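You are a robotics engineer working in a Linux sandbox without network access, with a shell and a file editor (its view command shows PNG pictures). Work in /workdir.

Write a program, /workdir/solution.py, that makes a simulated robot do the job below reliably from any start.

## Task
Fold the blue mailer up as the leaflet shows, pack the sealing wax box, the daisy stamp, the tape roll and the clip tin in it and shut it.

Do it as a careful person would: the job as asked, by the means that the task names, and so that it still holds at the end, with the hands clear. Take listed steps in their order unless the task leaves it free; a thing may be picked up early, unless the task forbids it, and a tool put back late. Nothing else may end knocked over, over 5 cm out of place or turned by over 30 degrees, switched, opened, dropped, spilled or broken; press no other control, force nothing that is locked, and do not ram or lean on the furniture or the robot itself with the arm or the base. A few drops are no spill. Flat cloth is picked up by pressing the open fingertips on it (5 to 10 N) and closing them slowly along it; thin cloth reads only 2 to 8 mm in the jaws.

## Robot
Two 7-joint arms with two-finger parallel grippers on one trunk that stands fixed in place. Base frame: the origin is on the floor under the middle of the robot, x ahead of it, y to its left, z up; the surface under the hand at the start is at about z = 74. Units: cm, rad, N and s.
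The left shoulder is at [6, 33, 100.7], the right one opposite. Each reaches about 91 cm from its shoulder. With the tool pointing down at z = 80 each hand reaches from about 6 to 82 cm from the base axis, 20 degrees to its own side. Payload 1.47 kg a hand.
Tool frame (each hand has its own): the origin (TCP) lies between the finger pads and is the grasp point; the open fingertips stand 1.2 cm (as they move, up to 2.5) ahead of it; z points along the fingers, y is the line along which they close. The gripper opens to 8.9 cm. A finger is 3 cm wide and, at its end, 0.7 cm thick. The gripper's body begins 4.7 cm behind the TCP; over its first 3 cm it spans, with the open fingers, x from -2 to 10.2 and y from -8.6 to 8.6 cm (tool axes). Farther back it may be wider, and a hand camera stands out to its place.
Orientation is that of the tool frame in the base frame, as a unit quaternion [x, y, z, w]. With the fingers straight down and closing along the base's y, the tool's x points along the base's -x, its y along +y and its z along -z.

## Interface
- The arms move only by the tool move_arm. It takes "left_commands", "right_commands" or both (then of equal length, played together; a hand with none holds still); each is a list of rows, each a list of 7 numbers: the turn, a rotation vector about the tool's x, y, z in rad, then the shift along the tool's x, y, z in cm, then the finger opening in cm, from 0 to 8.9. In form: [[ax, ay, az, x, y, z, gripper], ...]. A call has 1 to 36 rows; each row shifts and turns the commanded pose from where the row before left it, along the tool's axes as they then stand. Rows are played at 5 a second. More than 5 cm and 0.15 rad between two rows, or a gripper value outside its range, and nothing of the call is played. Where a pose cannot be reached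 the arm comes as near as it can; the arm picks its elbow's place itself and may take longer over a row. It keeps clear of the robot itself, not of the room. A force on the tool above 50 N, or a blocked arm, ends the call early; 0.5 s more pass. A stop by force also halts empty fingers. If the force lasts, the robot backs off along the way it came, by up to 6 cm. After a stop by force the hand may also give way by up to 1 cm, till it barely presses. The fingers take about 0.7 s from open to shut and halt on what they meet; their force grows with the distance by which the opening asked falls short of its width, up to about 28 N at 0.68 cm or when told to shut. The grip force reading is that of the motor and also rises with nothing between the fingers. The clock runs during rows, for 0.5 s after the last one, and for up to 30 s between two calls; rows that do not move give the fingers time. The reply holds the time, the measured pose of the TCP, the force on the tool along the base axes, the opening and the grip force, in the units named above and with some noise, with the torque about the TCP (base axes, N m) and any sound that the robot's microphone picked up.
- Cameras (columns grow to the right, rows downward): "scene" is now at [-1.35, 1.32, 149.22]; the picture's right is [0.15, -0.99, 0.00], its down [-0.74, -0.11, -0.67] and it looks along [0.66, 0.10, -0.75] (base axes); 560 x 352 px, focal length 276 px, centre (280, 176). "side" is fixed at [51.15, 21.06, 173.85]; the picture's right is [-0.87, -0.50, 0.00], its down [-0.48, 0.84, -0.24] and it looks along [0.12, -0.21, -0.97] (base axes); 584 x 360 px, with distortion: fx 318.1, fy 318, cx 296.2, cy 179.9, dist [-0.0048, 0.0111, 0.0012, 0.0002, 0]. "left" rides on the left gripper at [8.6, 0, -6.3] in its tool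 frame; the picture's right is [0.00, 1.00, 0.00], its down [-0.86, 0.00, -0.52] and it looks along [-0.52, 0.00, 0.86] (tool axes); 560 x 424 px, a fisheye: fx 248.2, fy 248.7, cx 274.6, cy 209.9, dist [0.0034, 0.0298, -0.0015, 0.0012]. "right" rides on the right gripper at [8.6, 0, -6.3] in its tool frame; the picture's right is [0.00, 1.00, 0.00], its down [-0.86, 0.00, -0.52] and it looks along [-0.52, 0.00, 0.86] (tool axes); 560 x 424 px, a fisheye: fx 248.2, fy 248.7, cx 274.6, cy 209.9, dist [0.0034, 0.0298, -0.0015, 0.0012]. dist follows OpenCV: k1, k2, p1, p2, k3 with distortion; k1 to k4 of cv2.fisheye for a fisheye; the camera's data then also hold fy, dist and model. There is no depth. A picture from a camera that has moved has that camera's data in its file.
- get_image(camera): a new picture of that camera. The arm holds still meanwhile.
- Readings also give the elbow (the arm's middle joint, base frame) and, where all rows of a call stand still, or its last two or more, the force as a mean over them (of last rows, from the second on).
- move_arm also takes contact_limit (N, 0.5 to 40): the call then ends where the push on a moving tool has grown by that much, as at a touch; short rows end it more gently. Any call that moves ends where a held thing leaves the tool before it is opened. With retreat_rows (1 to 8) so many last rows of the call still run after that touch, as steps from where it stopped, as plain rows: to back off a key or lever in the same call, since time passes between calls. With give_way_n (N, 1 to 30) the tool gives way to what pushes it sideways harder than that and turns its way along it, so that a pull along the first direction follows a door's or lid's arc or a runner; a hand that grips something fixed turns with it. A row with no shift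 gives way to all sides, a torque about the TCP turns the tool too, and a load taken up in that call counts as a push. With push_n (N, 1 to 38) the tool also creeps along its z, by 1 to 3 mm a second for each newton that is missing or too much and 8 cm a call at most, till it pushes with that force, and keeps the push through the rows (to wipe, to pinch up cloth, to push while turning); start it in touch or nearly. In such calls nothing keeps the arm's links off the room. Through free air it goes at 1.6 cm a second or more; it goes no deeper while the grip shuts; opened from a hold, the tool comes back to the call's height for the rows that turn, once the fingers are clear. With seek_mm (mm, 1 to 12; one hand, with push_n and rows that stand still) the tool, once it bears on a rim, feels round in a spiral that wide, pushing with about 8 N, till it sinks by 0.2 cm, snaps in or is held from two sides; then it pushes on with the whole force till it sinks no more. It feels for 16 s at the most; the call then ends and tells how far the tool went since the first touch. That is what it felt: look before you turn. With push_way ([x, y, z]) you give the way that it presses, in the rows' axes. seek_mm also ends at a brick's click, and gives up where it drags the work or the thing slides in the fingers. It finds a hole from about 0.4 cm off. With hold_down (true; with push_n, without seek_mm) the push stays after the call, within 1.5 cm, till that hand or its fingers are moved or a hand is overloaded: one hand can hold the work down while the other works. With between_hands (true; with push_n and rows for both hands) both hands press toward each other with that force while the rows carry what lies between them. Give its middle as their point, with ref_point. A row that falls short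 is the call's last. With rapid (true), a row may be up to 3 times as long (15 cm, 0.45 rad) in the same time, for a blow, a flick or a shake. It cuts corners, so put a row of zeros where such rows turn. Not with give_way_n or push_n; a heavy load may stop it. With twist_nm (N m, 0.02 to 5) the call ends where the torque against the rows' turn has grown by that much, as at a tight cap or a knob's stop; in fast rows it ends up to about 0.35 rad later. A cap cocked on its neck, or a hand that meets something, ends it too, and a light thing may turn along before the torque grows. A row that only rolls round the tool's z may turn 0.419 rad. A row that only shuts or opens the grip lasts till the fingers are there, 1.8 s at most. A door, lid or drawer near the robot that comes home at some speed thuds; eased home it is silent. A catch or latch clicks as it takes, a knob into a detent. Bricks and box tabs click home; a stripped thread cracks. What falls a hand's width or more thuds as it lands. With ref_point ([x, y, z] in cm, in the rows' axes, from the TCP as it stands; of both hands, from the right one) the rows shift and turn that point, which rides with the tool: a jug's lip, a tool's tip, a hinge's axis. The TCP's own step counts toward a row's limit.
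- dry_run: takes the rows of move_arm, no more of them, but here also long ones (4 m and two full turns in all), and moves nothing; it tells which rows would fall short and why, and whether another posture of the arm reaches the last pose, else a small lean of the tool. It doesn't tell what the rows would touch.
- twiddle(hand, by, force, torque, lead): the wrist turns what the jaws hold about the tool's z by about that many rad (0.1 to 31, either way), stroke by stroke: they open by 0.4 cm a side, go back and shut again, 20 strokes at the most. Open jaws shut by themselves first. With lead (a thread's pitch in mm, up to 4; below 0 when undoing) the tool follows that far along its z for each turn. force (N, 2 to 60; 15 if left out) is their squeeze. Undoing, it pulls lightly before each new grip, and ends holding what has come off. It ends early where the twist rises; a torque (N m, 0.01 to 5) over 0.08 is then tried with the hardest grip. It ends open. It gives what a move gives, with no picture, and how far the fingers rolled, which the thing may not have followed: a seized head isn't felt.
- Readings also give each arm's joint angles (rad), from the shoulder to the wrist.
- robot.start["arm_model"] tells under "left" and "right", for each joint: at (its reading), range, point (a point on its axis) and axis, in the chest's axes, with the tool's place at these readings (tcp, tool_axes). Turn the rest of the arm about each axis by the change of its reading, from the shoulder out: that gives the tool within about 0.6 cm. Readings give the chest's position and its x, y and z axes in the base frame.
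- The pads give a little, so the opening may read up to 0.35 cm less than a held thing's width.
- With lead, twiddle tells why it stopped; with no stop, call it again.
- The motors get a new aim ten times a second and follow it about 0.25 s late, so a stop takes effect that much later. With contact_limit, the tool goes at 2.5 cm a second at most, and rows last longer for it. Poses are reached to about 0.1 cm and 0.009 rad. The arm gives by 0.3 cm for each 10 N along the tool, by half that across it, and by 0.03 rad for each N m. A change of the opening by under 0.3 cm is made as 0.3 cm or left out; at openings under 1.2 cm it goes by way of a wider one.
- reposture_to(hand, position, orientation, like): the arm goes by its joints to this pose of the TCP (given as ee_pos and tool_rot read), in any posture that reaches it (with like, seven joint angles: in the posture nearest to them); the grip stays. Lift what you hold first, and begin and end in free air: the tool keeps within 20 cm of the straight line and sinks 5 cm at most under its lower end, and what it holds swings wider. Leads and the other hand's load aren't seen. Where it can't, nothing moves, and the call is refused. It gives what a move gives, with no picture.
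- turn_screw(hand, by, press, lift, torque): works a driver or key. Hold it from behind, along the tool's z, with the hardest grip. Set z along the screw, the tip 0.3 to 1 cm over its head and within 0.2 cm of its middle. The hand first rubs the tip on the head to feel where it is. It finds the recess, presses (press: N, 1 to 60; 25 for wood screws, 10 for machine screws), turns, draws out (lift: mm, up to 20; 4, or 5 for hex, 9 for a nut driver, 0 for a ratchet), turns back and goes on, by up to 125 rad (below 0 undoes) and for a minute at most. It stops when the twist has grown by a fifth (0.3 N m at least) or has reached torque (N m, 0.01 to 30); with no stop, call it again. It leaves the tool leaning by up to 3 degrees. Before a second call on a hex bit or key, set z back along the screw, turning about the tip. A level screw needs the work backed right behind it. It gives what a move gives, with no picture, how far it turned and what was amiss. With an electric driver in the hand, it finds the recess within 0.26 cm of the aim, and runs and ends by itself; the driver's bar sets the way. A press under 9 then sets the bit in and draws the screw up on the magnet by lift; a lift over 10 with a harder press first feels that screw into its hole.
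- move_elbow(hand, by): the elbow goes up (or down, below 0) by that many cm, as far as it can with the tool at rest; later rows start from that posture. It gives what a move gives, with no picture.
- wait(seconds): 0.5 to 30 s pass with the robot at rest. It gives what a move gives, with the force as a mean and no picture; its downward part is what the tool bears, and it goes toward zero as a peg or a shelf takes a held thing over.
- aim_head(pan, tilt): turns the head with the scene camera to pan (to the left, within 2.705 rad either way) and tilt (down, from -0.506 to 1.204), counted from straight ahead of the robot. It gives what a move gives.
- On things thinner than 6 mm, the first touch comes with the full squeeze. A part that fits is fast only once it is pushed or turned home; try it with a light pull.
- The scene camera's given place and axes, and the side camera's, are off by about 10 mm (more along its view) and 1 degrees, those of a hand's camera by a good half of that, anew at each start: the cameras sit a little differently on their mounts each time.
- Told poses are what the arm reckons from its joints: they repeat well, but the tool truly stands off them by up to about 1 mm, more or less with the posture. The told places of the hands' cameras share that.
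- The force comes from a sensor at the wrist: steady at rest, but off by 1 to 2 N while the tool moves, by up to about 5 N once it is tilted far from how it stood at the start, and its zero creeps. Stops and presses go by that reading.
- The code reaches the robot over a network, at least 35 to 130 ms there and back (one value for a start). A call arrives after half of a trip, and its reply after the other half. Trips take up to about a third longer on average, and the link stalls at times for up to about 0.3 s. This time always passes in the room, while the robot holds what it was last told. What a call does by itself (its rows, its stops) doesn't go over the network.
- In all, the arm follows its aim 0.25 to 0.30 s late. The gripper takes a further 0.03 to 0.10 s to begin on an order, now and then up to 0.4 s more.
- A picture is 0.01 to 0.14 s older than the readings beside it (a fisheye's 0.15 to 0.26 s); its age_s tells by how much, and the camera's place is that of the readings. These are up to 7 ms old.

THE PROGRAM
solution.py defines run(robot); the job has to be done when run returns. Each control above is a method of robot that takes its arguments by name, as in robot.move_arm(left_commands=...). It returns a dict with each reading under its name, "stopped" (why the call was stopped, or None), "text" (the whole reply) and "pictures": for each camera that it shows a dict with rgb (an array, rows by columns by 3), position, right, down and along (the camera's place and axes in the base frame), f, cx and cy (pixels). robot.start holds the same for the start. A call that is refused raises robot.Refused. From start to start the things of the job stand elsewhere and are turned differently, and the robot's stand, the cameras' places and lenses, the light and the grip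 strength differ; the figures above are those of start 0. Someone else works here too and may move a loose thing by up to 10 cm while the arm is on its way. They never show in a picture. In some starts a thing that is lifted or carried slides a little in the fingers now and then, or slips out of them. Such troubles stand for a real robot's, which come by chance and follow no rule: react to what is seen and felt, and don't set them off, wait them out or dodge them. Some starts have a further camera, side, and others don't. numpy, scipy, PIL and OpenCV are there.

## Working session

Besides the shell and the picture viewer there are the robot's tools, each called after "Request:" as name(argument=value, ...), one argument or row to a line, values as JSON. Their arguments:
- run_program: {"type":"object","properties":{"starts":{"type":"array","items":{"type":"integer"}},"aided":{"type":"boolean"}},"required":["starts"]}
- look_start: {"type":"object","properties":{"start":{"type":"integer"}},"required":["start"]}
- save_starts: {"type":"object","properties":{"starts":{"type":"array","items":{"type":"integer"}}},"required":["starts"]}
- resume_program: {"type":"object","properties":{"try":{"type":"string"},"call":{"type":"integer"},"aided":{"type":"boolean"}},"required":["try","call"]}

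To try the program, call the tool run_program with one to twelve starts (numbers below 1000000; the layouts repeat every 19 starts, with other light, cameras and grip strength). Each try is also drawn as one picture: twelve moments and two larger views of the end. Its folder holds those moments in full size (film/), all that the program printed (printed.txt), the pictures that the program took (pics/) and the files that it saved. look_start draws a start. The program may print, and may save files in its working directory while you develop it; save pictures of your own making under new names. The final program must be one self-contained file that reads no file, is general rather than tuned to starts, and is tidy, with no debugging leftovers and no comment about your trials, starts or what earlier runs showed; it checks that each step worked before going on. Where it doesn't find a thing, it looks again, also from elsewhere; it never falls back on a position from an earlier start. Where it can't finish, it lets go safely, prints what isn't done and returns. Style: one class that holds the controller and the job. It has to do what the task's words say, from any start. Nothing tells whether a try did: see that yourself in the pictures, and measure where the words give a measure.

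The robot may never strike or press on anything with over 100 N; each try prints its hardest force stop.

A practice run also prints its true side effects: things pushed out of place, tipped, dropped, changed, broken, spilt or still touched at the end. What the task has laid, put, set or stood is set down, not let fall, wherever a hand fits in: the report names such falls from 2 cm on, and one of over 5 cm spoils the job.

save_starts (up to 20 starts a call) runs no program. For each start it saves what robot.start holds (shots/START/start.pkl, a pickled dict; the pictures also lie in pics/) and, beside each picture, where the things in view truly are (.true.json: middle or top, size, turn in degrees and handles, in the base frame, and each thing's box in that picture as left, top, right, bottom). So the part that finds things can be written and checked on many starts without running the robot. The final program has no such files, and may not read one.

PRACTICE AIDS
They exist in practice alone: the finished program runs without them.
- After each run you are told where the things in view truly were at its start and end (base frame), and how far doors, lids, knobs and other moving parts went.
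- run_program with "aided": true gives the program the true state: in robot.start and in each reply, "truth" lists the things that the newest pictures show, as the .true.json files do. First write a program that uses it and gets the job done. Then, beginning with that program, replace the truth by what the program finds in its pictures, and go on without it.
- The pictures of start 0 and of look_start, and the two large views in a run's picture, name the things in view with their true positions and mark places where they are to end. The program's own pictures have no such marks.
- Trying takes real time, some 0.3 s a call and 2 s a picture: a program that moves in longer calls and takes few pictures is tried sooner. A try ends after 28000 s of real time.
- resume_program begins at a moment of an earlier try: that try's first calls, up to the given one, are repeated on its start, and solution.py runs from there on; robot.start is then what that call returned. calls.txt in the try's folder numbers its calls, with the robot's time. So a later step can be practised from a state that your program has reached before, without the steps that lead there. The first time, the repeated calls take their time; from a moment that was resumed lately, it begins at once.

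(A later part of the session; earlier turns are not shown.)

View /workdir/end_075.png

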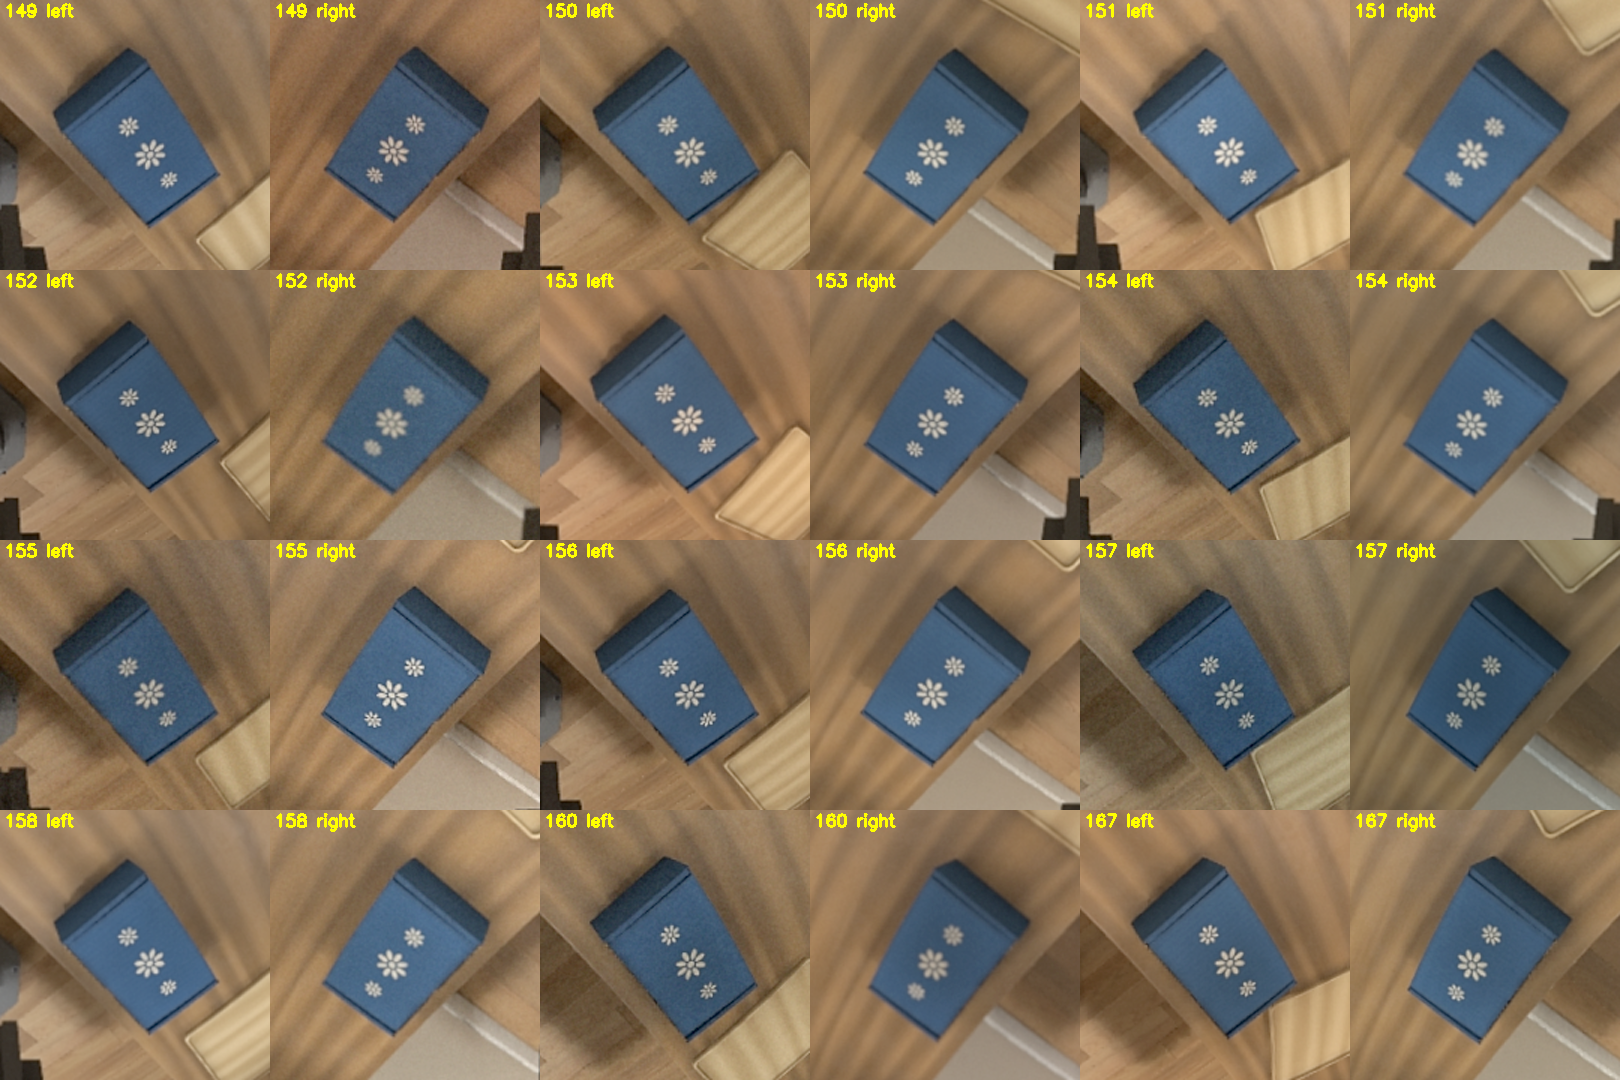

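Request:
run_program(
  starts=[159,161,162,163,164,165,166,50001,73412,290017,512345,987654],
)

```text
start 159: the program ran to its end; ended at 774 s after 408 calls; force stops 0; side effects: none; picture: runs/076_start159/film.png
truly, at the start (base frame, cm): blue mailer middle [60.6, 13.0, 74.1], turned -75.0 degrees; sealing wax box middle [69.7, -21.1, 75.4], turned 11.0 degrees; blue mailer inside top [61.0, 13.1, 74.2], turned -75.0 degrees; daisy stamp middle [61.7, -31.6, 75.5], turned -82.0 degrees; tape roll middle [59.6, -23.9, 75.4], turned -75.0 degrees; clip tin middle [72.3, -28.7, 75.4], turned -60.0 degrees; blue mailer front wall middle [52.5, 10.8, 74.1], turned to 0.0 degrees (shut 90.0, open 0.0); blue mailer left front ear middle [49.7, 21.7, 74.1], turned to -0.0 degrees (shut 90.0, open 0.0); blue mailer right front ear middle [55.5, -0.1, 74.1], turned to -0.0 degrees (shut 90.0, open 0.0); blue mailer left outer wall middle [57.5, 24.5, 74.1], turned to -0.0 degrees (shut 90.0, open 0.0); blue mailer left wall top middle [56.7, 27.5, 74.1], turned to 0.0 degrees (shut 90.0, open 0.0); blue mailer right outer wall middle [63.7, 1.4, 74.1], turned to -0.0 degrees (shut 90.0, open 0.0); blue mailer left inner wall middle [55.9, 30.4, 74.1], turned to 0.0 degrees (shut 90.0, open 0.0); blue mailer right wall top middle [64.5, -1.5, 74.1], turned to 0.0 degrees (shut 90.0, open 0.0); blue mailer back wall middle [68.8, 15.2, 74.1], turned to -0.0 degrees (shut 90.0, open 0.0); blue mailer right inner wall middle [65.3, -4.5, 74.1], turned to 0.0 degrees (shut 90.0, open 0.0)
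truly, at the end (base frame, cm): blue mailer middle [56.7, 7.0, 74.1], turned -91.0 degrees; sealing wax box middle [57.0, 2.2, 75.2], turned 0.0 degrees; blue mailer inside top [57.1, 7.0, 74.2], turned -91.0 degrees; daisy stamp middle [54.4, 6.5, 75.3], turned 0.0 degrees; tape roll middle [54.5, 11.3, 75.2], turned -73.0 degrees; clip tin middle [59.3, 9.2, 75.2], turned -13.0 degrees; blue mailer right wall top middle [56.5, -1.8, 79.8], turned to 88.3 degrees (shut 90.0, open 0.0); blue mailer left wall top middle [56.8, 15.9, 79.8], turned to 88.6 degrees (shut 90.0, open 0.0); blue mailer right lid wing middle [56.5, -1.0, 77.5], turned to 95.3 degrees (shut 90.0, open 0.0); blue mailer right front ear middle [53.4, -1.8, 76.8], turned to 89.5 degrees (shut 90.0, open 0.0); blue mailer right outer wall middle [56.5, -2.1, 77.0], turned to 89.6 degrees (shut 90.0, open 0.0); blue mailer left front ear middle [53.6, 15.9, 76.8], turned to 89.5 degrees (shut 90.0, open 0.0); blue mailer left lid wing middle [56.7, 15.1, 77.5], turned to 95.2 degrees (shut 90.0, open 0.0); blue mailer left outer wall middle [56.8, 16.1, 77.0], turned to 89.5 degrees (shut 90.0, open 0.0); blue mailer right inner wall middle [56.5, -1.6, 77.0], turned to 91.8 degrees (shut 90.0, open 0.0); blue mailer left inner wall middle [56.8, 15.6, 77.0], turned to 90.7 degrees (shut 90.0, open 0.0)
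truly, parts that move: blue mailer front wall turns from 90 (shut) to 0 (open) degrees: 0 at the start, 0 to 160.6 on the way, 89.4 at the end; blue mailer left front ear turns from 90 (shut) to 0 (open) degrees: -0 at the start, -69.7 to 162.3 on the way, 89.5 at the end; blue mailer right front ear turns from 90 (shut) to 0 (open) degrees: -0 at the start, -69.7 to 164.5 on the way, 89.5 at the end; blue mailer left outer wall turns from 90 (shut) to 0 (open) degrees: -0 at the start, -0 to 90.4 on the way, 89.5 at the end; blue mailer left wall top turns from 90 (shut) to 0 (open) degrees: 0 at the start, 0 to 102.9 on the way, 88.6 at the end; blue mailer right outer wall turns from 90 (shut) to 0 (open) degrees: -0 at the start, -0 to 90.5 on the way, 89.6 at the end; blue mailer left inner wall turns from 90 (shut) to 0 (open) degrees: 0 at the start, -0.1 to 98.2 on the way, 90.7 at the end; blue mailer right wall top turns from 90 (shut) to 0 (open) degrees: 0 at the start, 0 to 102.8 on the way, 88.3 at the end
The mailer is folded, packed and shut.

start 161: the program ran to its end; ended at 712 s after 358 calls; force stops 0; side effects: none; picture: runs/076_start161/film.png
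truly, at the start (base frame, cm): blue mailer middle [61.1, 18.6, 74.1], turned -93.0 degrees; sealing wax box middle [70.1, -20.5, 75.4], turned -77.0 degrees; blue mailer inside top [61.5, 18.6, 74.2], turned -93.0 degrees; daisy stamp middle [59.4, -12.8, 75.5], turned -170.0 degrees; tape roll middle [67.0, -10.4, 75.4], turned -163.0 degrees; clip tin middle [62.6, -23.3, 75.4], turned -148.0 degrees; blue mailer front wall middle [52.7, 19.1, 74.1], turned to 0.0 degrees (shut 90.0, open 0.0); blue mailer left front ear middle [53.5, 30.4, 74.1], turned to -0.0 degrees (shut 90.0, open 0.0); blue mailer left outer wall middle [61.8, 30.6, 74.1], turned to -0.0 degrees (shut 90.0, open 0.0); blue mailer right front ear middle [52.2, 7.8, 74.1], turned to -0.0 degrees (shut 90.0, open 0.0); blue mailer left wall top middle [62.0, 33.6, 74.1], turned to 0.0 degrees (shut 90.0, open 0.0); gift tray middle [65.0, -17.3, 74.6], turned -163.0 degrees; blue mailer left inner wall middle [62.2, 36.7, 74.1], turned to 0.0 degrees (shut 90.0, open 0.0); blue mailer right outer wall middle [60.4, 6.7, 74.1], turned to -0.0 degrees (shut 90.0, open 0.0); blue mailer back wall middle [69.5, 18.1, 74.1], turned to -0.0 degrees (shut 90.0, open 0.0); blue mailer left back ear middle [70.0, 29.4, 74.1], turned to 0.0 degrees (shut 90.0, open 0.0)
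truly, at the end (base frame, cm): blue mailer middle [56.9, 15.0, 74.1], turned -91.0 degrees; sealing wax box middle [57.4, 10.4, 75.2], turned 0.0 degrees; blue mailer inside top [57.3, 15.0, 74.2], turned -91.0 degrees; daisy stamp middle [54.8, 14.5, 75.3], turned 179.0 degrees; tape roll middle [55.0, 19.3, 75.2], turned -164.0 degrees; clip tin middle [59.5, 17.1, 75.2], turned -104.0 degrees; blue mailer right wall top middle [56.7, 6.1, 79.8], turned to 89.1 degrees (shut 90.0, open 0.0); blue mailer left wall top middle [57.2, 23.8, 79.8], turned to 88.6 degrees (shut 90.0, open 0.0); blue mailer left front ear middle [54.0, 23.9, 76.8], turned to 89.5 degrees (shut 90.0, open 0.0); blue mailer right lid wing middle [56.7, 7.0, 77.5], turned to 96.1 degrees (shut 90.0, open 0.0); blue mailer left lid wing middle [57.1, 23.1, 77.5], turned to 93.9 degrees (shut 90.0, open 0.0); blue mailer right front ear middle [53.5, 6.2, 76.8], turned to 89.5 degrees (shut 90.0, open 0.0); blue mailer right outer wall middle [56.7, 5.9, 77.0], turned to 89.6 degrees (shut 90.0, open 0.0); blue mailer left outer wall middle [57.2, 24.1, 77.0], turned to 89.5 degrees (shut 90.0, open 0.0); blue mailer right inner wall middle [56.7, 6.3, 77.0], turned to 91.0 degrees (shut 90.0, open 0.0); blue mailer left inner wall middle [57.2, 23.6, 77.0], turned to 90.7 degrees (shut 90.0, open 0.0)
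truly, parts that move: blue mailer front wall turns from 90 (shut) to 0 (open) degrees: 0 at the start, 0 to 159.3 on the way, 89.4 at the end; blue mailer left front ear turns from 90 (shut) to 0 (open) degrees: -0 at the start, -65.4 to 162 on the way, 89.5 at the end; blue mailer left outer wall turns from 90 (shut) to 0 (open) degrees: -0 at the start, -0 to 90.4 on the way, 89.5 at the end; blue mailer right front ear turns from 90 (shut) to 0 (open) degrees: -0 at the start, -65.4 to 158.8 on the way, 89.5 at the end; blue mailer left wall top turns from 90 (shut) to 0 (open) degrees: 0 at the start, 0 to 102.6 on the way, 88.6 at the end; blue mailer left inner wall turns from 90 (shut) to 0 (open) degrees: 0 at the start, 0 to 101 on the way, 90.7 at the end; blue mailer right outer wall turns from 90 (shut) to 0 (open) degrees: -0 at the start, -0 to 90.4 on the way, 89.6 at the end; blue mailer back wall turns from 90 (shut) to 0 (open) degrees: -0 at the start, -0 to 157.3 on the way, 91 at the end
The mailer is folded, packed and shut.

start 162: the program ran to its end; ended at 747 s after 367 calls; force stops 0; side effects: none; picture: runs/076_start162/film.png
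truly, at the start (base frame, cm): blue mailer middle [63.9, 24.8, 74.1], turned -93.0 degrees; sealing wax box middle [68.3, -6.2, 75.4], turned -4.0 degrees; blue mailer inside top [64.3, 24.8, 74.2], turned -93.0 degrees; daisy stamp middle [57.8, -14.1, 75.5], turned -97.0 degrees; tape roll middle [57.8, -6.1, 75.4], turned -90.0 degrees; clip tin middle [68.8, -14.2, 75.4], turned -75.0 degrees; blue mailer front wall middle [55.5, 25.3, 74.1], turned to 0.0 degrees (shut 90.0, open 0.0); blue mailer right front ear middle [55.0, 14.0, 74.1], turned to -0.0 degrees (shut 90.0, open 0.0); gift tray middle [63.8, -10.2, 74.6], turned -90.0 degrees; blue mailer left front ear middle [56.3, 36.5, 74.1], turned to -0.0 degrees (shut 90.0, open 0.0); blue mailer right outer wall middle [63.3, 12.9, 74.1], turned to -0.0 degrees (shut 90.0, open 0.0); blue mailer right wall top middle [63.1, 9.8, 74.1], turned to 0.0 degrees (shut 90.0, open 0.0); blue mailer right inner wall middle [62.9, 6.8, 74.1], turned to 0.0 degrees (shut 90.0, open 0.0); blue mailer left outer wall middle [64.6, 36.7, 74.1], turned to -0.0 degrees (shut 90.0, open 0.0); blue mailer left wall top middle [64.8, 39.8, 74.1], turned to 0.0 degrees (shut 90.0, open 0.0); blue mailer right back ear middle [71.6, 13.1, 74.1], turned to 0.0 degrees (shut 90.0, open 0.0)
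truly, at the end (base frame, cm): blue mailer middle [57.1, 17.3, 74.1], turned -91.0 degrees; sealing wax box middle [57.6, 12.8, 75.2], turned 0.0 degrees; blue mailer inside top [57.5, 17.3, 74.2], turned -91.0 degrees; daisy stamp middle [55.0, 16.7, 75.3], turned 0.0 degrees; tape roll middle [54.9, 21.6, 75.2], turned -91.0 degrees; clip tin middle [59.5, 19.5, 75.2], turned -78.0 degrees; blue mailer left wall top middle [57.3, 26.2, 79.8], turned to 88.0 degrees (shut 90.0, open 0.0); blue mailer right wall top middle [57.0, 8.5, 79.8], turned to 87.8 degrees (shut 90.0, open 0.0); blue mailer left front ear middle [54.1, 26.3, 76.8], turned to 89.5 degrees (shut 90.0, open 0.0); blue mailer left lid wing middle [57.2, 25.4, 77.5], turned to 94.2 degrees (shut 90.0, open 0.0); blue mailer right front ear middle [53.8, 8.5, 76.8], turned to 89.5 degrees (shut 90.0, open 0.0); blue mailer right lid wing middle [56.9, 9.3, 77.5], turned to 95.6 degrees (shut 90.0, open 0.0); blue mailer left outer wall middle [57.3, 26.4, 77.0], turned to 89.5 degrees (shut 90.0, open 0.0); blue mailer right outer wall middle [57.0, 8.2, 77.0], turned to 89.6 degrees (shut 90.0, open 0.0); blue mailer right inner wall middle [57.0, 8.7, 77.0], turned to 92.4 degrees (shut 90.0, open 0.0); blue mailer left inner wall middle [57.2, 25.9, 77.0], turned to 91.3 degrees (shut 90.0, open 0.0)
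truly, parts that move: blue mailer front wall turns from 90 (shut) to 0 (open) degrees: 0 at the start, 0 to 157.3 on the way, 89.4 at the end; blue mailer right front ear turns from 90 (shut) to 0 (open) degrees: -0 at the start, -58.2 to 161.2 on the way, 89.5 at the end; blue mailer left front ear turns from 90 (shut) to 0 (open) degrees: -0 at the start, -58.2 to 162.3 on the way, 89.5 at the end; blue mailer right outer wall turns from 90 (shut) to 0 (open) degrees: -0 at the start, -0 to 90.5 on the way, 89.6 at the end; blue mailer right wall top turns from 90 (shut) to 0 (open) degrees: 0 at the start, 0 to 102.9 on the way, 87.8 at the end; blue mailer right inner wall turns from 90 (shut) to 0 (open) degrees: 0 at the start, 0 to 103.4 on the way, 92.4 at the end; blue mailer left outer wall turns from 90 (shut) to 0 (open) degrees: -0 at the start, -0 to 90 on the way, 89.5 at the end; blue mailer left wall top turns from 90 (shut) to 0 (open) degrees: 0 at the start, 0 to 101.6 on the way, 88 at the end
The mailer is folded, packed and shut.

start 163: the program ran to its end; ended at 717 s after 359 calls; force stops 0; side effects: none; picture: runs/076_start163/film.png
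truly, at the start (base frame, cm): blue mailer middle [59.6, 23.1, 74.1], turned -89.0 degrees; sealing wax box middle [67.8, -23.2, 75.4], turned -95.0 degrees; blue mailer inside top [60.0, 23.1, 74.2], turned -89.0 degrees; daisy stamp middle [60.0, -12.6, 75.5], turned 172.0 degrees; tape roll middle [68.0, -12.7, 75.4], turned 179.0 degrees; clip tin middle [59.8, -23.6, 75.4], turned -166.0 degrees; blue mailer back wall middle [68.0, 23.3, 74.1], turned to -0.0 degrees (shut 90.0, open 0.0); blue mailer front wall middle [51.1, 22.9, 74.1], turned to 0.0 degrees (shut 90.0, open 0.0); blue mailer left outer wall middle [59.3, 35.0, 74.1], turned to -0.0 degrees (shut 90.0, open 0.0); blue mailer left back ear middle [67.6, 34.6, 74.1], turned to 0.0 degrees (shut 90.0, open 0.0); blue mailer left wall top middle [59.2, 38.1, 74.1], turned to 0.0 degrees (shut 90.0, open 0.0); blue mailer right outer wall middle [59.8, 11.1, 74.1], turned to -0.0 degrees (shut 90.0, open 0.0); blue mailer left front ear middle [51.0, 34.2, 74.1], turned to -0.0 degrees (shut 90.0, open 0.0); blue mailer right back ear middle [68.1, 12.0, 74.1], turned to 0.0 degrees (shut 90.0, open 0.0); blue mailer lid middle [76.3, 23.4, 74.1], turned to -0.0 degrees (shut 90.0, open 0.0); blue mailer right front ear middle [51.5, 11.6, 74.1], turned to -0.0 degrees (shut 90.0, open 0.0)
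truly, at the end (base frame, cm): blue mailer middle [56.9, 14.3, 74.1], turned -88.0 degrees; sealing wax box middle [57.3, 9.9, 75.2], turned 3.0 degrees; blue mailer inside top [57.3, 14.4, 74.2], turned -88.0 degrees; daisy stamp middle [54.7, 13.8, 75.3], turned -177.0 degrees; tape roll middle [54.4, 18.6, 75.2], turned -177.0 degrees; clip tin middle [59.3, 16.8, 75.2], turned -118.0 degrees; blue mailer left wall top middle [56.5, 23.2, 79.8], turned to 88.2 degrees (shut 90.0, open 0.0); blue mailer right wall top middle [57.2, 5.5, 79.8], turned to 88.7 degrees (shut 90.0, open 0.0); blue mailer left lid wing middle [56.5, 22.4, 77.5], turned to 94.3 degrees (shut 90.0, open 0.0); blue mailer left front ear middle [53.4, 23.1, 76.8], turned to 89.5 degrees (shut 90.0, open 0.0); blue mailer right front ear middle [54.1, 5.4, 76.8], turned to 89.5 degrees (shut 90.0, open 0.0); blue mailer left outer wall middle [56.5, 23.4, 77.0], turned to 89.5 degrees (shut 90.0, open 0.0); blue mailer right lid wing middle [57.2, 6.3, 77.5], turned to 94.8 degrees (shut 90.0, open 0.0); blue mailer left inner wall middle [56.6, 22.9, 77.0], turned to 91.6 degrees (shut 90.0, open 0.0); blue mailer right outer wall middle [57.3, 5.2, 77.0], turned to 89.6 degrees (shut 90.0, open 0.0); blue mailer right inner wall middle [57.2, 5.7, 77.0], turned to 91.4 degrees (shut 90.0, open 0.0)
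truly, parts that move: blue mailer back wall turns from 90 (shut) to 0 (open) degrees: -0 at the start, -0 to 157.7 on the way, 90.7 at the end; blue mailer front wall turns from 90 (shut) to 0 (open) degrees: 0 at the start, 0 to 159.3 on the way, 89.5 at the end; blue mailer left outer wall turns from 90 (shut) to 0 (open) degrees: -0 at the start, -0 to 90.4 on the way, 89.5 at the end; blue mailer left back ear turns from 90 (shut) to 0 (open) degrees: 0 at the start, -27.4 to 155.8 on the way, 89.5 at the end; blue mailer left wall top turns from 90 (shut) to 0 (open) degrees: 0 at the start, 0 to 102.7 on the way, 88.2 at the end; blue mailer right outer wall turns from 90 (shut) to 0 (open) degrees: -0 at the start, -0 to 90.4 on the way, 89.6 at the end; blue mailer left front ear turns from 90 (shut) to 0 (open) degrees: -0 at the start, -65.3 to 166.5 on the way, 89.5 at the end; blue mailer right back ear turns from 90 (shut) to 0 (open) degrees: 0 at the start, -54.4 to 158.8 on the way, 89.5 at the end
The mailer is folded, packed and shut.

start 164: the program ran to its end; ended at 726 s after 359 calls; force stops 0; side effects: none; picture: runs/076_start164/film.png
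truly, at the start (base frame, cm): blue mailer middle [59.0, 17.5, 74.1], turned -72.0 degrees; sealing wax box middle [56.3, -18.9, 75.4], turned 168.0 degrees; blue mailer inside top [59.4, 17.7, 74.2], turned -72.0 degrees; daisy stamp middle [67.8, -12.3, 75.5], turned 75.0 degrees; tape roll middle [66.7, -20.3, 75.4], turned 82.0 degrees; clip tin middle [56.9, -10.9, 75.4], turned 97.0 degrees; gift tray middle [61.3, -15.5, 74.6], turned 82.0 degrees; blue mailer left front ear middle [47.6, 25.7, 74.1], turned to -0.0 degrees (shut 90.0, open 0.0); blue mailer front wall middle [51.0, 14.9, 74.1], turned to 0.0 degrees (shut 90.0, open 0.0); blue mailer left outer wall middle [55.3, 28.9, 74.1], turned to -0.0 degrees (shut 90.0, open 0.0); blue mailer left wall top middle [54.3, 31.8, 74.1], turned to 0.0 degrees (shut 90.0, open 0.0); blue mailer left inner wall middle [53.4, 34.7, 74.1], turned to 0.0 degrees (shut 90.0, open 0.0); blue mailer right front ear middle [54.6, 4.2, 74.1], turned to -0.0 degrees (shut 90.0, open 0.0); blue mailer left back ear middle [63.4, 30.9, 74.1], turned to 0.0 degrees (shut 90.0, open 0.0); blue mailer right outer wall middle [62.7, 6.2, 74.1], turned to -0.0 degrees (shut 90.0, open 0.0); blue mailer back wall middle [67.0, 20.2, 74.1], turned to -0.0 degrees (shut 90.0, open 0.0)
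truly, at the end (base frame, cm): blue mailer middle [56.9, 15.1, 74.1], turned -90.0 degrees; sealing wax box middle [57.2, 10.6, 75.2], turned -177.0 degrees; blue mailer inside top [57.3, 15.1, 74.2], turned -90.0 degrees; daisy stamp middle [54.7, 14.8, 75.3], turned -179.0 degrees; tape roll middle [54.7, 19.5, 75.2], turned 81.0 degrees; clip tin middle [59.6, 17.5, 75.2], turned 98.0 degrees; blue mailer right wall top middle [56.9, 6.3, 79.8], turned to 88.1 degrees (shut 90.0, open 0.0); blue mailer left wall top middle [56.9, 24.0, 79.8], turned to 88.2 degrees (shut 90.0, open 0.0); blue mailer right lid wing middle [56.9, 7.0, 77.5], turned to 93.0 degrees (shut 90.0, open 0.0); blue mailer right front ear middle [53.7, 6.3, 76.8], turned to 89.5 degrees (shut 90.0, open 0.0); blue mailer left front ear middle [53.8, 24.0, 76.8], turned to 89.5 degrees (shut 90.0, open 0.0); blue mailer left lid wing middle [56.9, 23.2, 77.5], turned to 94.6 degrees (shut 90.0, open 0.0); blue mailer right outer wall middle [56.9, 6.0, 77.0], turned to 89.6 degrees (shut 90.0, open 0.0); blue mailer left outer wall middle [56.9, 24.2, 77.0], turned to 89.5 degrees (shut 90.0, open 0.0); blue mailer right inner wall middle [56.9, 6.5, 77.0], turned to 92.1 degrees (shut 90.0, open 0.0); blue mailer left inner wall middle [56.9, 23.8, 77.0], turned to 91.5 degrees (shut 90.0, open 0.0)
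truly, parts that move: blue mailer left front ear turns from 90 (shut) to 0 (open) degrees: -0 at the start, -65.9 to 165.5 on the way, 89.5 at the end; blue mailer front wall turns from 90 (shut) to 0 (open) degrees: 0 at the start, 0 to 159.4 on the way, 89.4 at the end; blue mailer left outer wall turns from 90 (shut) to 0 (open) degrees: -0 at the start, -0 to 90.4 on the way, 89.5 at the end; blue mailer left wall top turns from 90 (shut) to 0 (open) degrees: 0 at the start, 0 to 102.7 on the way, 88.2 at the end; blue mailer left inner wall turns from 90 (shut) to 0 (open) degrees: 0 at the start, 0 to 104.7 on the way, 91.5 at the end; blue mailer right front ear turns from 90 (shut) to 0 (open) degrees: -0 at the start, -65.9 to 162.5 on the way, 89.5 at the end; blue mailer left back ear turns from 90 (shut) to 0 (open) degrees: 0 at the start, -32.1 to 157.1 on the way, 89.5 at the end; blue mailer right outer wall turns from 90 (shut) to 0 (open) degrees: -0 at the start, -0 to 90.4 on the way, 89.6 at the end
The mailer is folded, packed and shut.

start 165: the program ran to its end; ended at 673 s after 348 calls; force stops 0; side effects: none; picture: runs/076_start165/film.png
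truly, at the start (base frame, cm): blue mailer middle [61.1, 18.7, 74.1], turned -75.0 degrees; sealing wax box middle [66.9, -27.0, 75.4], turned -86.0 degrees; blue mailer inside top [61.5, 18.8, 74.2], turned -75.0 degrees; daisy stamp middle [57.5, -17.7, 75.5], turned -179.0 degrees; tape roll middle [65.4, -16.6, 75.4], turned -172.0 degrees; clip tin middle [59.0, -28.6, 75.4], turned -157.0 degrees; blue mailer front wall middle [53.0, 16.5, 74.1], turned to 0.0 degrees (shut 90.0, open 0.0); gift tray middle [62.3, -23.1, 74.6], turned -172.0 degrees; blue mailer left front ear middle [50.1, 27.5, 74.1], turned to -0.0 degrees (shut 90.0, open 0.0); blue mailer right front ear middle [56.0, 5.7, 74.1], turned to -0.0 degrees (shut 90.0, open 0.0); blue mailer left outer wall middle [58.0, 30.3, 74.1], turned to -0.0 degrees (shut 90.0, open 0.0); blue mailer left wall top middle [57.2, 33.2, 74.1], turned to 0.0 degrees (shut 90.0, open 0.0); blue mailer right outer wall middle [64.2, 7.2, 74.1], turned to -0.0 degrees (shut 90.0, open 0.0); blue mailer left inner wall middle [56.4, 36.2, 74.1], turned to 0.0 degrees (shut 90.0, open 0.0); blue mailer right wall top middle [65.0, 4.2, 74.1], turned to 0.0 degrees (shut 90.0, open 0.0); blue mailer back wall middle [69.3, 20.9, 74.1], turned to -0.0 degrees (shut 90.0, open 0.0)
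truly, at the end (base frame, cm): blue mailer middle [57.2, 10.0, 74.1], turned -91.0 degrees; sealing wax box middle [57.6, 5.5, 75.2], turned 0.0 degrees; blue mailer inside top [57.6, 10.0, 74.2], turned -91.0 degrees; daisy stamp middle [54.9, 9.3, 75.3], turned -179.0 degrees; tape roll middle [55.1, 14.2, 75.2], turned -174.0 degrees; clip tin middle [59.8, 12.2, 75.2], turned -157.0 degrees; blue mailer left wall top middle [57.3, 18.9, 79.8], turned to 88.1 degrees (shut 90.0, open 0.0); blue mailer right wall top middle [57.1, 1.1, 79.8], turned to 89.3 degrees (shut 90.0, open 0.0); blue mailer left front ear middle [54.1, 18.9, 76.8], turned to 89.5 degrees (shut 90.0, open 0.0); blue mailer left lid wing middle [57.2, 18.1, 77.5], turned to 95.1 degrees (shut 90.0, open 0.0); blue mailer right front ear middle [53.9, 1.2, 76.8], turned to 89.5 degrees (shut 90.0, open 0.0); blue mailer right lid wing middle [57.0, 1.9, 77.5], turned to 94.8 degrees (shut 90.0, open 0.0); blue mailer left outer wall middle [57.3, 19.1, 77.0], turned to 89.5 degrees (shut 90.0, open 0.0); blue mailer right outer wall middle [57.1, 0.9, 77.0], turned to 89.6 degrees (shut 90.0, open 0.0); blue mailer left inner wall middle [57.3, 18.6, 77.0], turned to 91.2 degrees (shut 90.0, open 0.0); blue mailer right inner wall middle [57.1, 1.4, 77.0], turned to 90.8 degrees (shut 90.0, open 0.0)
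truly, parts that move: blue mailer front wall turns from 90 (shut) to 0 (open) degrees: 0 at the start, 0 to 160.2 on the way, 89.5 at the end; blue mailer left front ear turns from 90 (shut) to 0 (open) degrees: -0 at the start, -68.4 to 167.1 on the way, 89.5 at the end; blue mailer right front ear turns from 90 (shut) to 0 (open) degrees: -0 at the start, -68.4 to 163.5 on the way, 89.5 at the end; blue mailer left outer wall turns from 90 (shut) to 0 (open) degrees: -0 at the start, -0 to 90.4 on the way, 89.5 at the end; blue mailer left wall top turns from 90 (shut) to 0 (open) degrees: 0 at the start, 0 to 102.9 on the way, 88.1 at the end; blue mailer right outer wall turns from 90 (shut) to 0 (open) degrees: -0 at the start, -0 to 90.4 on the way, 89.6 at the end; blue mailer left inner wall turns from 90 (shut) to 0 (open) degrees: 0 at the start, -0.1 to 99.3 on the way, 91.2 at the end; blue mailer right wall top turns from 90 (shut) to 0 (open) degrees: 0 at the start, 0 to 102.6 on the way, 89.3 at the end
The mailer is folded, packed and shut.

start 166: the program ran to its end; ended at 724 s after 359 calls; force stops 0; side effects: none; picture: runs/076_start166/film.png
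truly, at the start (base frame, cm): blue mailer middle [63.0, 30.3, 74.1], turned -101.0 degrees; sealing wax box middle [75.1, -4.2, 75.4], turned -14.0 degrees; blue mailer inside top [63.4, 30.2, 74.2], turned -101.0 degrees; daisy stamp middle [63.4, -10.3, 75.5], turned -107.0 degrees; tape roll middle [64.8, -2.4, 75.4], turned -100.0 degrees; clip tin middle [74.3, -12.2, 75.4], turned -85.0 degrees; blue mailer right front ear middle [52.7, 20.8, 74.1], turned to -0.0 degrees (shut 90.0, open 0.0); blue mailer front wall middle [54.8, 32.0, 74.1], turned to 0.0 degrees (shut 90.0, open 0.0); blue mailer right wall top middle [60.1, 15.6, 74.1], turned to 0.0 degrees (shut 90.0, open 0.0); blue mailer right outer wall middle [60.7, 18.6, 74.1], turned to -0.0 degrees (shut 90.0, open 0.0); blue mailer right inner wall middle [59.5, 12.6, 74.1], turned to 0.0 degrees (shut 90.0, open 0.0); blue mailer left front ear middle [57.1, 43.0, 74.1], turned to -0.0 degrees (shut 90.0, open 0.0); blue mailer right back ear middle [68.9, 17.6, 74.1], turned to 0.0 degrees (shut 90.0, open 0.0)
truly, at the end (base frame, cm): blue mailer middle [56.8, 20.4, 74.1], turned -90.0 degrees; sealing wax box middle [57.1, 15.9, 75.2], turned 0.0 degrees; blue mailer inside top [57.2, 20.4, 74.2], turned -90.0 degrees; daisy stamp middle [54.7, 19.9, 75.3], turned 1.0 degrees; tape roll middle [54.7, 24.7, 75.2], turned -102.0 degrees; clip tin middle [59.6, 22.9, 75.2], turned -84.0 degrees; blue mailer left wall top middle [56.9, 29.3, 79.8], turned to 88.1 degrees (shut 90.0, open 0.0); blue mailer right wall top middle [56.8, 11.6, 79.8], turned to 93.0 degrees (shut 90.0, open 0.0); blue mailer left lid wing middle [56.8, 28.5, 77.5], turned to 94.5 degrees (shut 90.0, open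 0.0); blue mailer left front ear middle [53.7, 29.3, 76.8], turned to 89.5 degrees (shut 90.0, open 0.0); blue mailer left outer wall middle [56.9, 29.5, 77.0], turned to 89.6 degrees (shut 90.0, open 0.0); blue mailer right lid wing middle [56.8, 12.3, 77.5], turned to 93.7 degrees (shut 90.0, open 0.0); blue mailer right front ear middle [53.7, 11.6, 76.8], turned to 89.5 degrees (shut 90.0, open 0.0); blue mailer left inner wall middle [56.9, 29.1, 77.0], turned to 92.0 degrees (shut 90.0, open 0.0); blue mailer right outer wall middle [56.8, 11.3, 77.0], turned to 89.6 degrees (shut 90.0, open 0.0); blue mailer right inner wall middle [56.8, 11.8, 77.0], turned to 86.7 degrees (shut 90.0, open 0.0)
truly, parts that move: blue mailer right front ear turns from 90 (shut) to 0 (open) degrees: -0 at the start, -63.2 to 159.6 on the way, 89.5 at the end; blue mailer front wall turns from 90 (shut) to 0 (open) degrees: 0 at the start, 0 to 159 on the way, 89.5 at the end; blue mailer right wall top turns from 90 (shut) to 0 (open) degrees: 0 at the start, 0 to 102.3 on the way, 93 at the end; blue mailer right outer wall turns from 90 (shut) to 0 (open) degrees: -0 at the start, -0 to 90.4 on the way, 89.6 at the end; blue mailer right inner wall turns from 90 (shut) to 0 (open) degrees: 0 at the start, 0 to 105.8 on the way, 86.7 at the end; blue mailer left front ear turns from 90 (shut) to 0 (open) degrees: -0 at the start, -63.2 to 164.6 on the way, 89.5 at the end; blue mailer right back ear turns from 90 (shut) to 0 (open) degrees: 0 at the start, -54.7 to 157.5 on the way, 89.5 at the end; blue mailer left outer wall turns from 90 (shut) to 0 (open) degrees: -0 at the start, -0 to 90.2 on the way, 89.6 at the end
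The mailer is folded, packed and shut.

start 50001: the program ran to its end; ended at 727 s after 360 calls; force stops 0; side effects: none; picture: runs/076_start50001/film.png
truly, at the start (base frame, cm): blue mailer middle [59.0, 17.5, 74.1], turned -72.0 degrees; sealing wax box middle [56.3, -18.9, 75.4], turned 168.0 degrees; blue mailer inside top [59.4, 17.7, 74.2], turned -72.0 degrees; daisy stamp middle [67.8, -12.3, 75.5], turned 75.0 degrees; tape roll middle [66.7, -20.3, 75.4], turned 82.0 degrees; clip tin middle [56.9, -10.9, 75.4], turned 97.0 degrees; blue mailer back wall middle [67.0, 20.2, 74.1], turned to -0.0 degrees (shut 90.0, open 0.0); blue mailer left back ear middle [63.4, 30.9, 74.1], turned to 0.0 degrees (shut 90.0, open 0.0); blue mailer left outer wall middle [55.3, 28.9, 74.1], turned to -0.0 degrees (shut 90.0, open 0.0); blue mailer left wall top middle [54.3, 31.8, 74.1], turned to 0.0 degrees (shut 90.0, open 0.0); blue mailer front wall middle [51.0, 14.9, 74.1], turned to 0.0 degrees (shut 90.0, open 0.0); blue mailer lid middle [75.0, 22.8, 74.1], turned to -0.0 degrees (shut 90.0, open 0.0); blue mailer left front ear middle [47.6, 25.7, 74.1], turned to -0.0 degrees (shut 90.0, open 0.0); blue mailer left inner wall middle [53.4, 34.7, 74.1], turned to 0.0 degrees (shut 90.0, open 0.0); blue mailer left lid wing middle [71.9, 32.7, 74.1], turned to 0.0 degrees (shut 90.0, open 0.0); blue mailer right back ear middle [70.4, 9.4, 74.1], turned to 0.0 degrees (shut 90.0, open 0.0)
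truly, at the end (base frame, cm): blue mailer middle [56.8, 14.7, 74.1], turned -90.0 degrees; sealing wax box middle [57.3, 10.3, 75.2], turned -179.0 degrees; blue mailer inside top [57.2, 14.7, 74.2], turned -90.0 degrees; daisy stamp middle [54.8, 14.4, 75.3], turned -179.0 degrees; tape roll middle [54.6, 19.1, 75.2], turned 82.0 degrees; clip tin middle [59.2, 17.0, 75.2], turned 99.0 degrees; blue mailer left wall top middle [56.8, 23.6, 79.8], turned to 88.0 degrees (shut 90.0, open 0.0); blue mailer right wall top middle [56.9, 5.8, 79.8], turned to 89.0 degrees (shut 90.0, open 0.0); blue mailer left lid wing middle [56.7, 22.8, 77.5], turned to 95.0 degrees (shut 90.0, open 0.0); blue mailer left front ear middle [53.6, 23.6, 76.8], turned to 89.5 degrees (shut 90.0, open 0.0); blue mailer right lid wing middle [56.8, 6.6, 77.5], turned to 94.3 degrees (shut 90.0, open 0.0); blue mailer right front ear middle [53.7, 5.8, 76.8], turned to 89.5 degrees (shut 90.0, open 0.0); blue mailer left outer wall middle [56.8, 23.8, 77.0], turned to 89.6 degrees (shut 90.0, open 0.0); blue mailer right outer wall middle [56.9, 5.6, 77.0], turned to 89.6 degrees (shut 90.0, open 0.0); blue mailer left inner wall middle [56.8, 23.3, 77.0], turned to 92.0 degrees (shut 90.0, open 0.0); blue mailer right inner wall middle [56.9, 6.1, 77.0], turned to 91.1 degrees (shut 90.0, open 0.0)
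truly, parts that move: blue mailer back wall turns from 90 (shut) to 0 (open) degrees: -0 at the start, -0.1 to 157.8 on the way, 90.7 at the end; blue mailer left back ear turns from 90 (shut) to 0 (open) degrees: 0 at the start, -27.5 to 160.9 on the way, 89.5 at the end; blue mailer left outer wall turns from 90 (shut) to 0 (open) degrees: -0 at the start, -0 to 90.4 on the way, 89.6 at the end; blue mailer left wall top turns from 90 (shut) to 0 (open) degrees: 0 at the start, 0 to 102.9 on the way, 88 at the end; blue mailer front wall turns from 90 (shut) to 0 (open) degrees: 0 at the start, 0 to 160.8 on the way, 89.5 at the end; blue mailer lid turns from 90 (shut) to 0 (open) degrees: -0 at the start, -36.9 to 91.4 on the way, 91.4 at the end; blue mailer left front ear turns from 90 (shut) to 0 (open) degrees: -0 at the start, -71.3 to 164 on the way, 89.5 at the end; blue mailer left inner wall turns from 90 (shut) to 0 (open) degrees: 0 at the start, -0.1 to 99 on the way, 92 at the end
The mailer is folded, packed and shut.

start 73412: the program ran to its end; ended at 721 s after 360 calls; force stops 0; side effects: none; picture: runs/076_start73412/film.png
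truly, at the start (base frame, cm): blue mailer middle [62.1, 28.7, 74.1], turned -80.0 degrees; sealing wax box middle [77.6, -8.6, 75.4], turned -24.0 degrees; blue mailer inside top [62.5, 28.8, 74.2], turned -80.0 degrees; daisy stamp middle [64.9, -12.5, 75.5], turned -117.0 degrees; tape roll middle [67.7, -5.0, 75.4], turned -110.0 degrees; clip tin middle [75.3, -16.3, 75.4], turned -95.0 degrees; blue mailer front wall middle [53.8, 27.2, 74.1], turned to 0.0 degrees (shut 90.0, open 0.0); blue mailer right front ear middle [56.0, 16.1, 74.1], turned to -0.0 degrees (shut 90.0, open 0.0); blue mailer left front ear middle [51.9, 38.4, 74.1], turned to -0.0 degrees (shut 90.0, open 0.0); gift tray middle [72.0, -10.8, 74.6], turned -110.0 degrees; blue mailer right outer wall middle [64.3, 17.0, 74.1], turned to -0.0 degrees (shut 90.0, open 0.0); blue mailer left outer wall middle [59.9, 40.5, 74.1], turned to -0.0 degrees (shut 90.0, open 0.0); blue mailer right wall top middle [64.8, 14.0, 74.1], turned to 0.0 degrees (shut 90.0, open 0.0); blue mailer right inner wall middle [65.4, 11.0, 74.1], turned to 0.0 degrees (shut 90.0, open 0.0); blue mailer left wall top middle [59.4, 43.5, 74.1], turned to 0.0 degrees (shut 90.0, open 0.0); blue mailer left inner wall middle [58.8, 46.5, 74.1], turned to 0.0 degrees (shut 90.0, open 0.0)
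truly, at the end (base frame, cm): blue mailer middle [61.9, 16.6, 74.1], turned -89.0 degrees; sealing wax box middle [62.9, 12.1, 75.2], turned 2.0 degrees; blue mailer inside top [62.3, 16.6, 74.2], turned -89.0 degrees; daisy stamp middle [59.9, 16.1, 75.3], turned 3.0 degrees; tape roll middle [59.7, 20.8, 75.2], turned -105.0 degrees; clip tin middle [64.6, 19.0, 75.2], turned -95.0 degrees; blue mailer left wall top middle [61.8, 25.5, 79.8], turned to 88.0 degrees (shut 90.0, open 0.0); blue mailer right wall top middle [62.1, 7.7, 79.8], turned to 88.6 degrees (shut 90.0, open 0.0); blue mailer right front ear middle [58.9, 7.7, 76.8], turned to 89.5 degrees (shut 90.0, open 0.0); blue mailer left front ear middle [58.6, 25.4, 76.8], turned to 89.5 degrees (shut 90.0, open 0.0); blue mailer right lid wing middle [62.0, 8.6, 77.5], turned to 95.0 degrees (shut 90.0, open 0.0); blue mailer left lid wing middle [61.7, 24.7, 77.5], turned to 95.0 degrees (shut 90.0, open 0.0); blue mailer left outer wall middle [61.8, 25.7, 77.0], turned to 89.6 degrees (shut 90.0, open 0.0); blue mailer right outer wall middle [62.1, 7.5, 77.0], turned to 89.6 degrees (shut 90.0, open 0.0); blue mailer left inner wall middle [61.8, 25.2, 77.0], turned to 91.9 degrees (shut 90.0, open 0.0); blue mailer right inner wall middle [62.1, 8.0, 77.0], turned to 91.5 degrees (shut 90.0, open 0.0)
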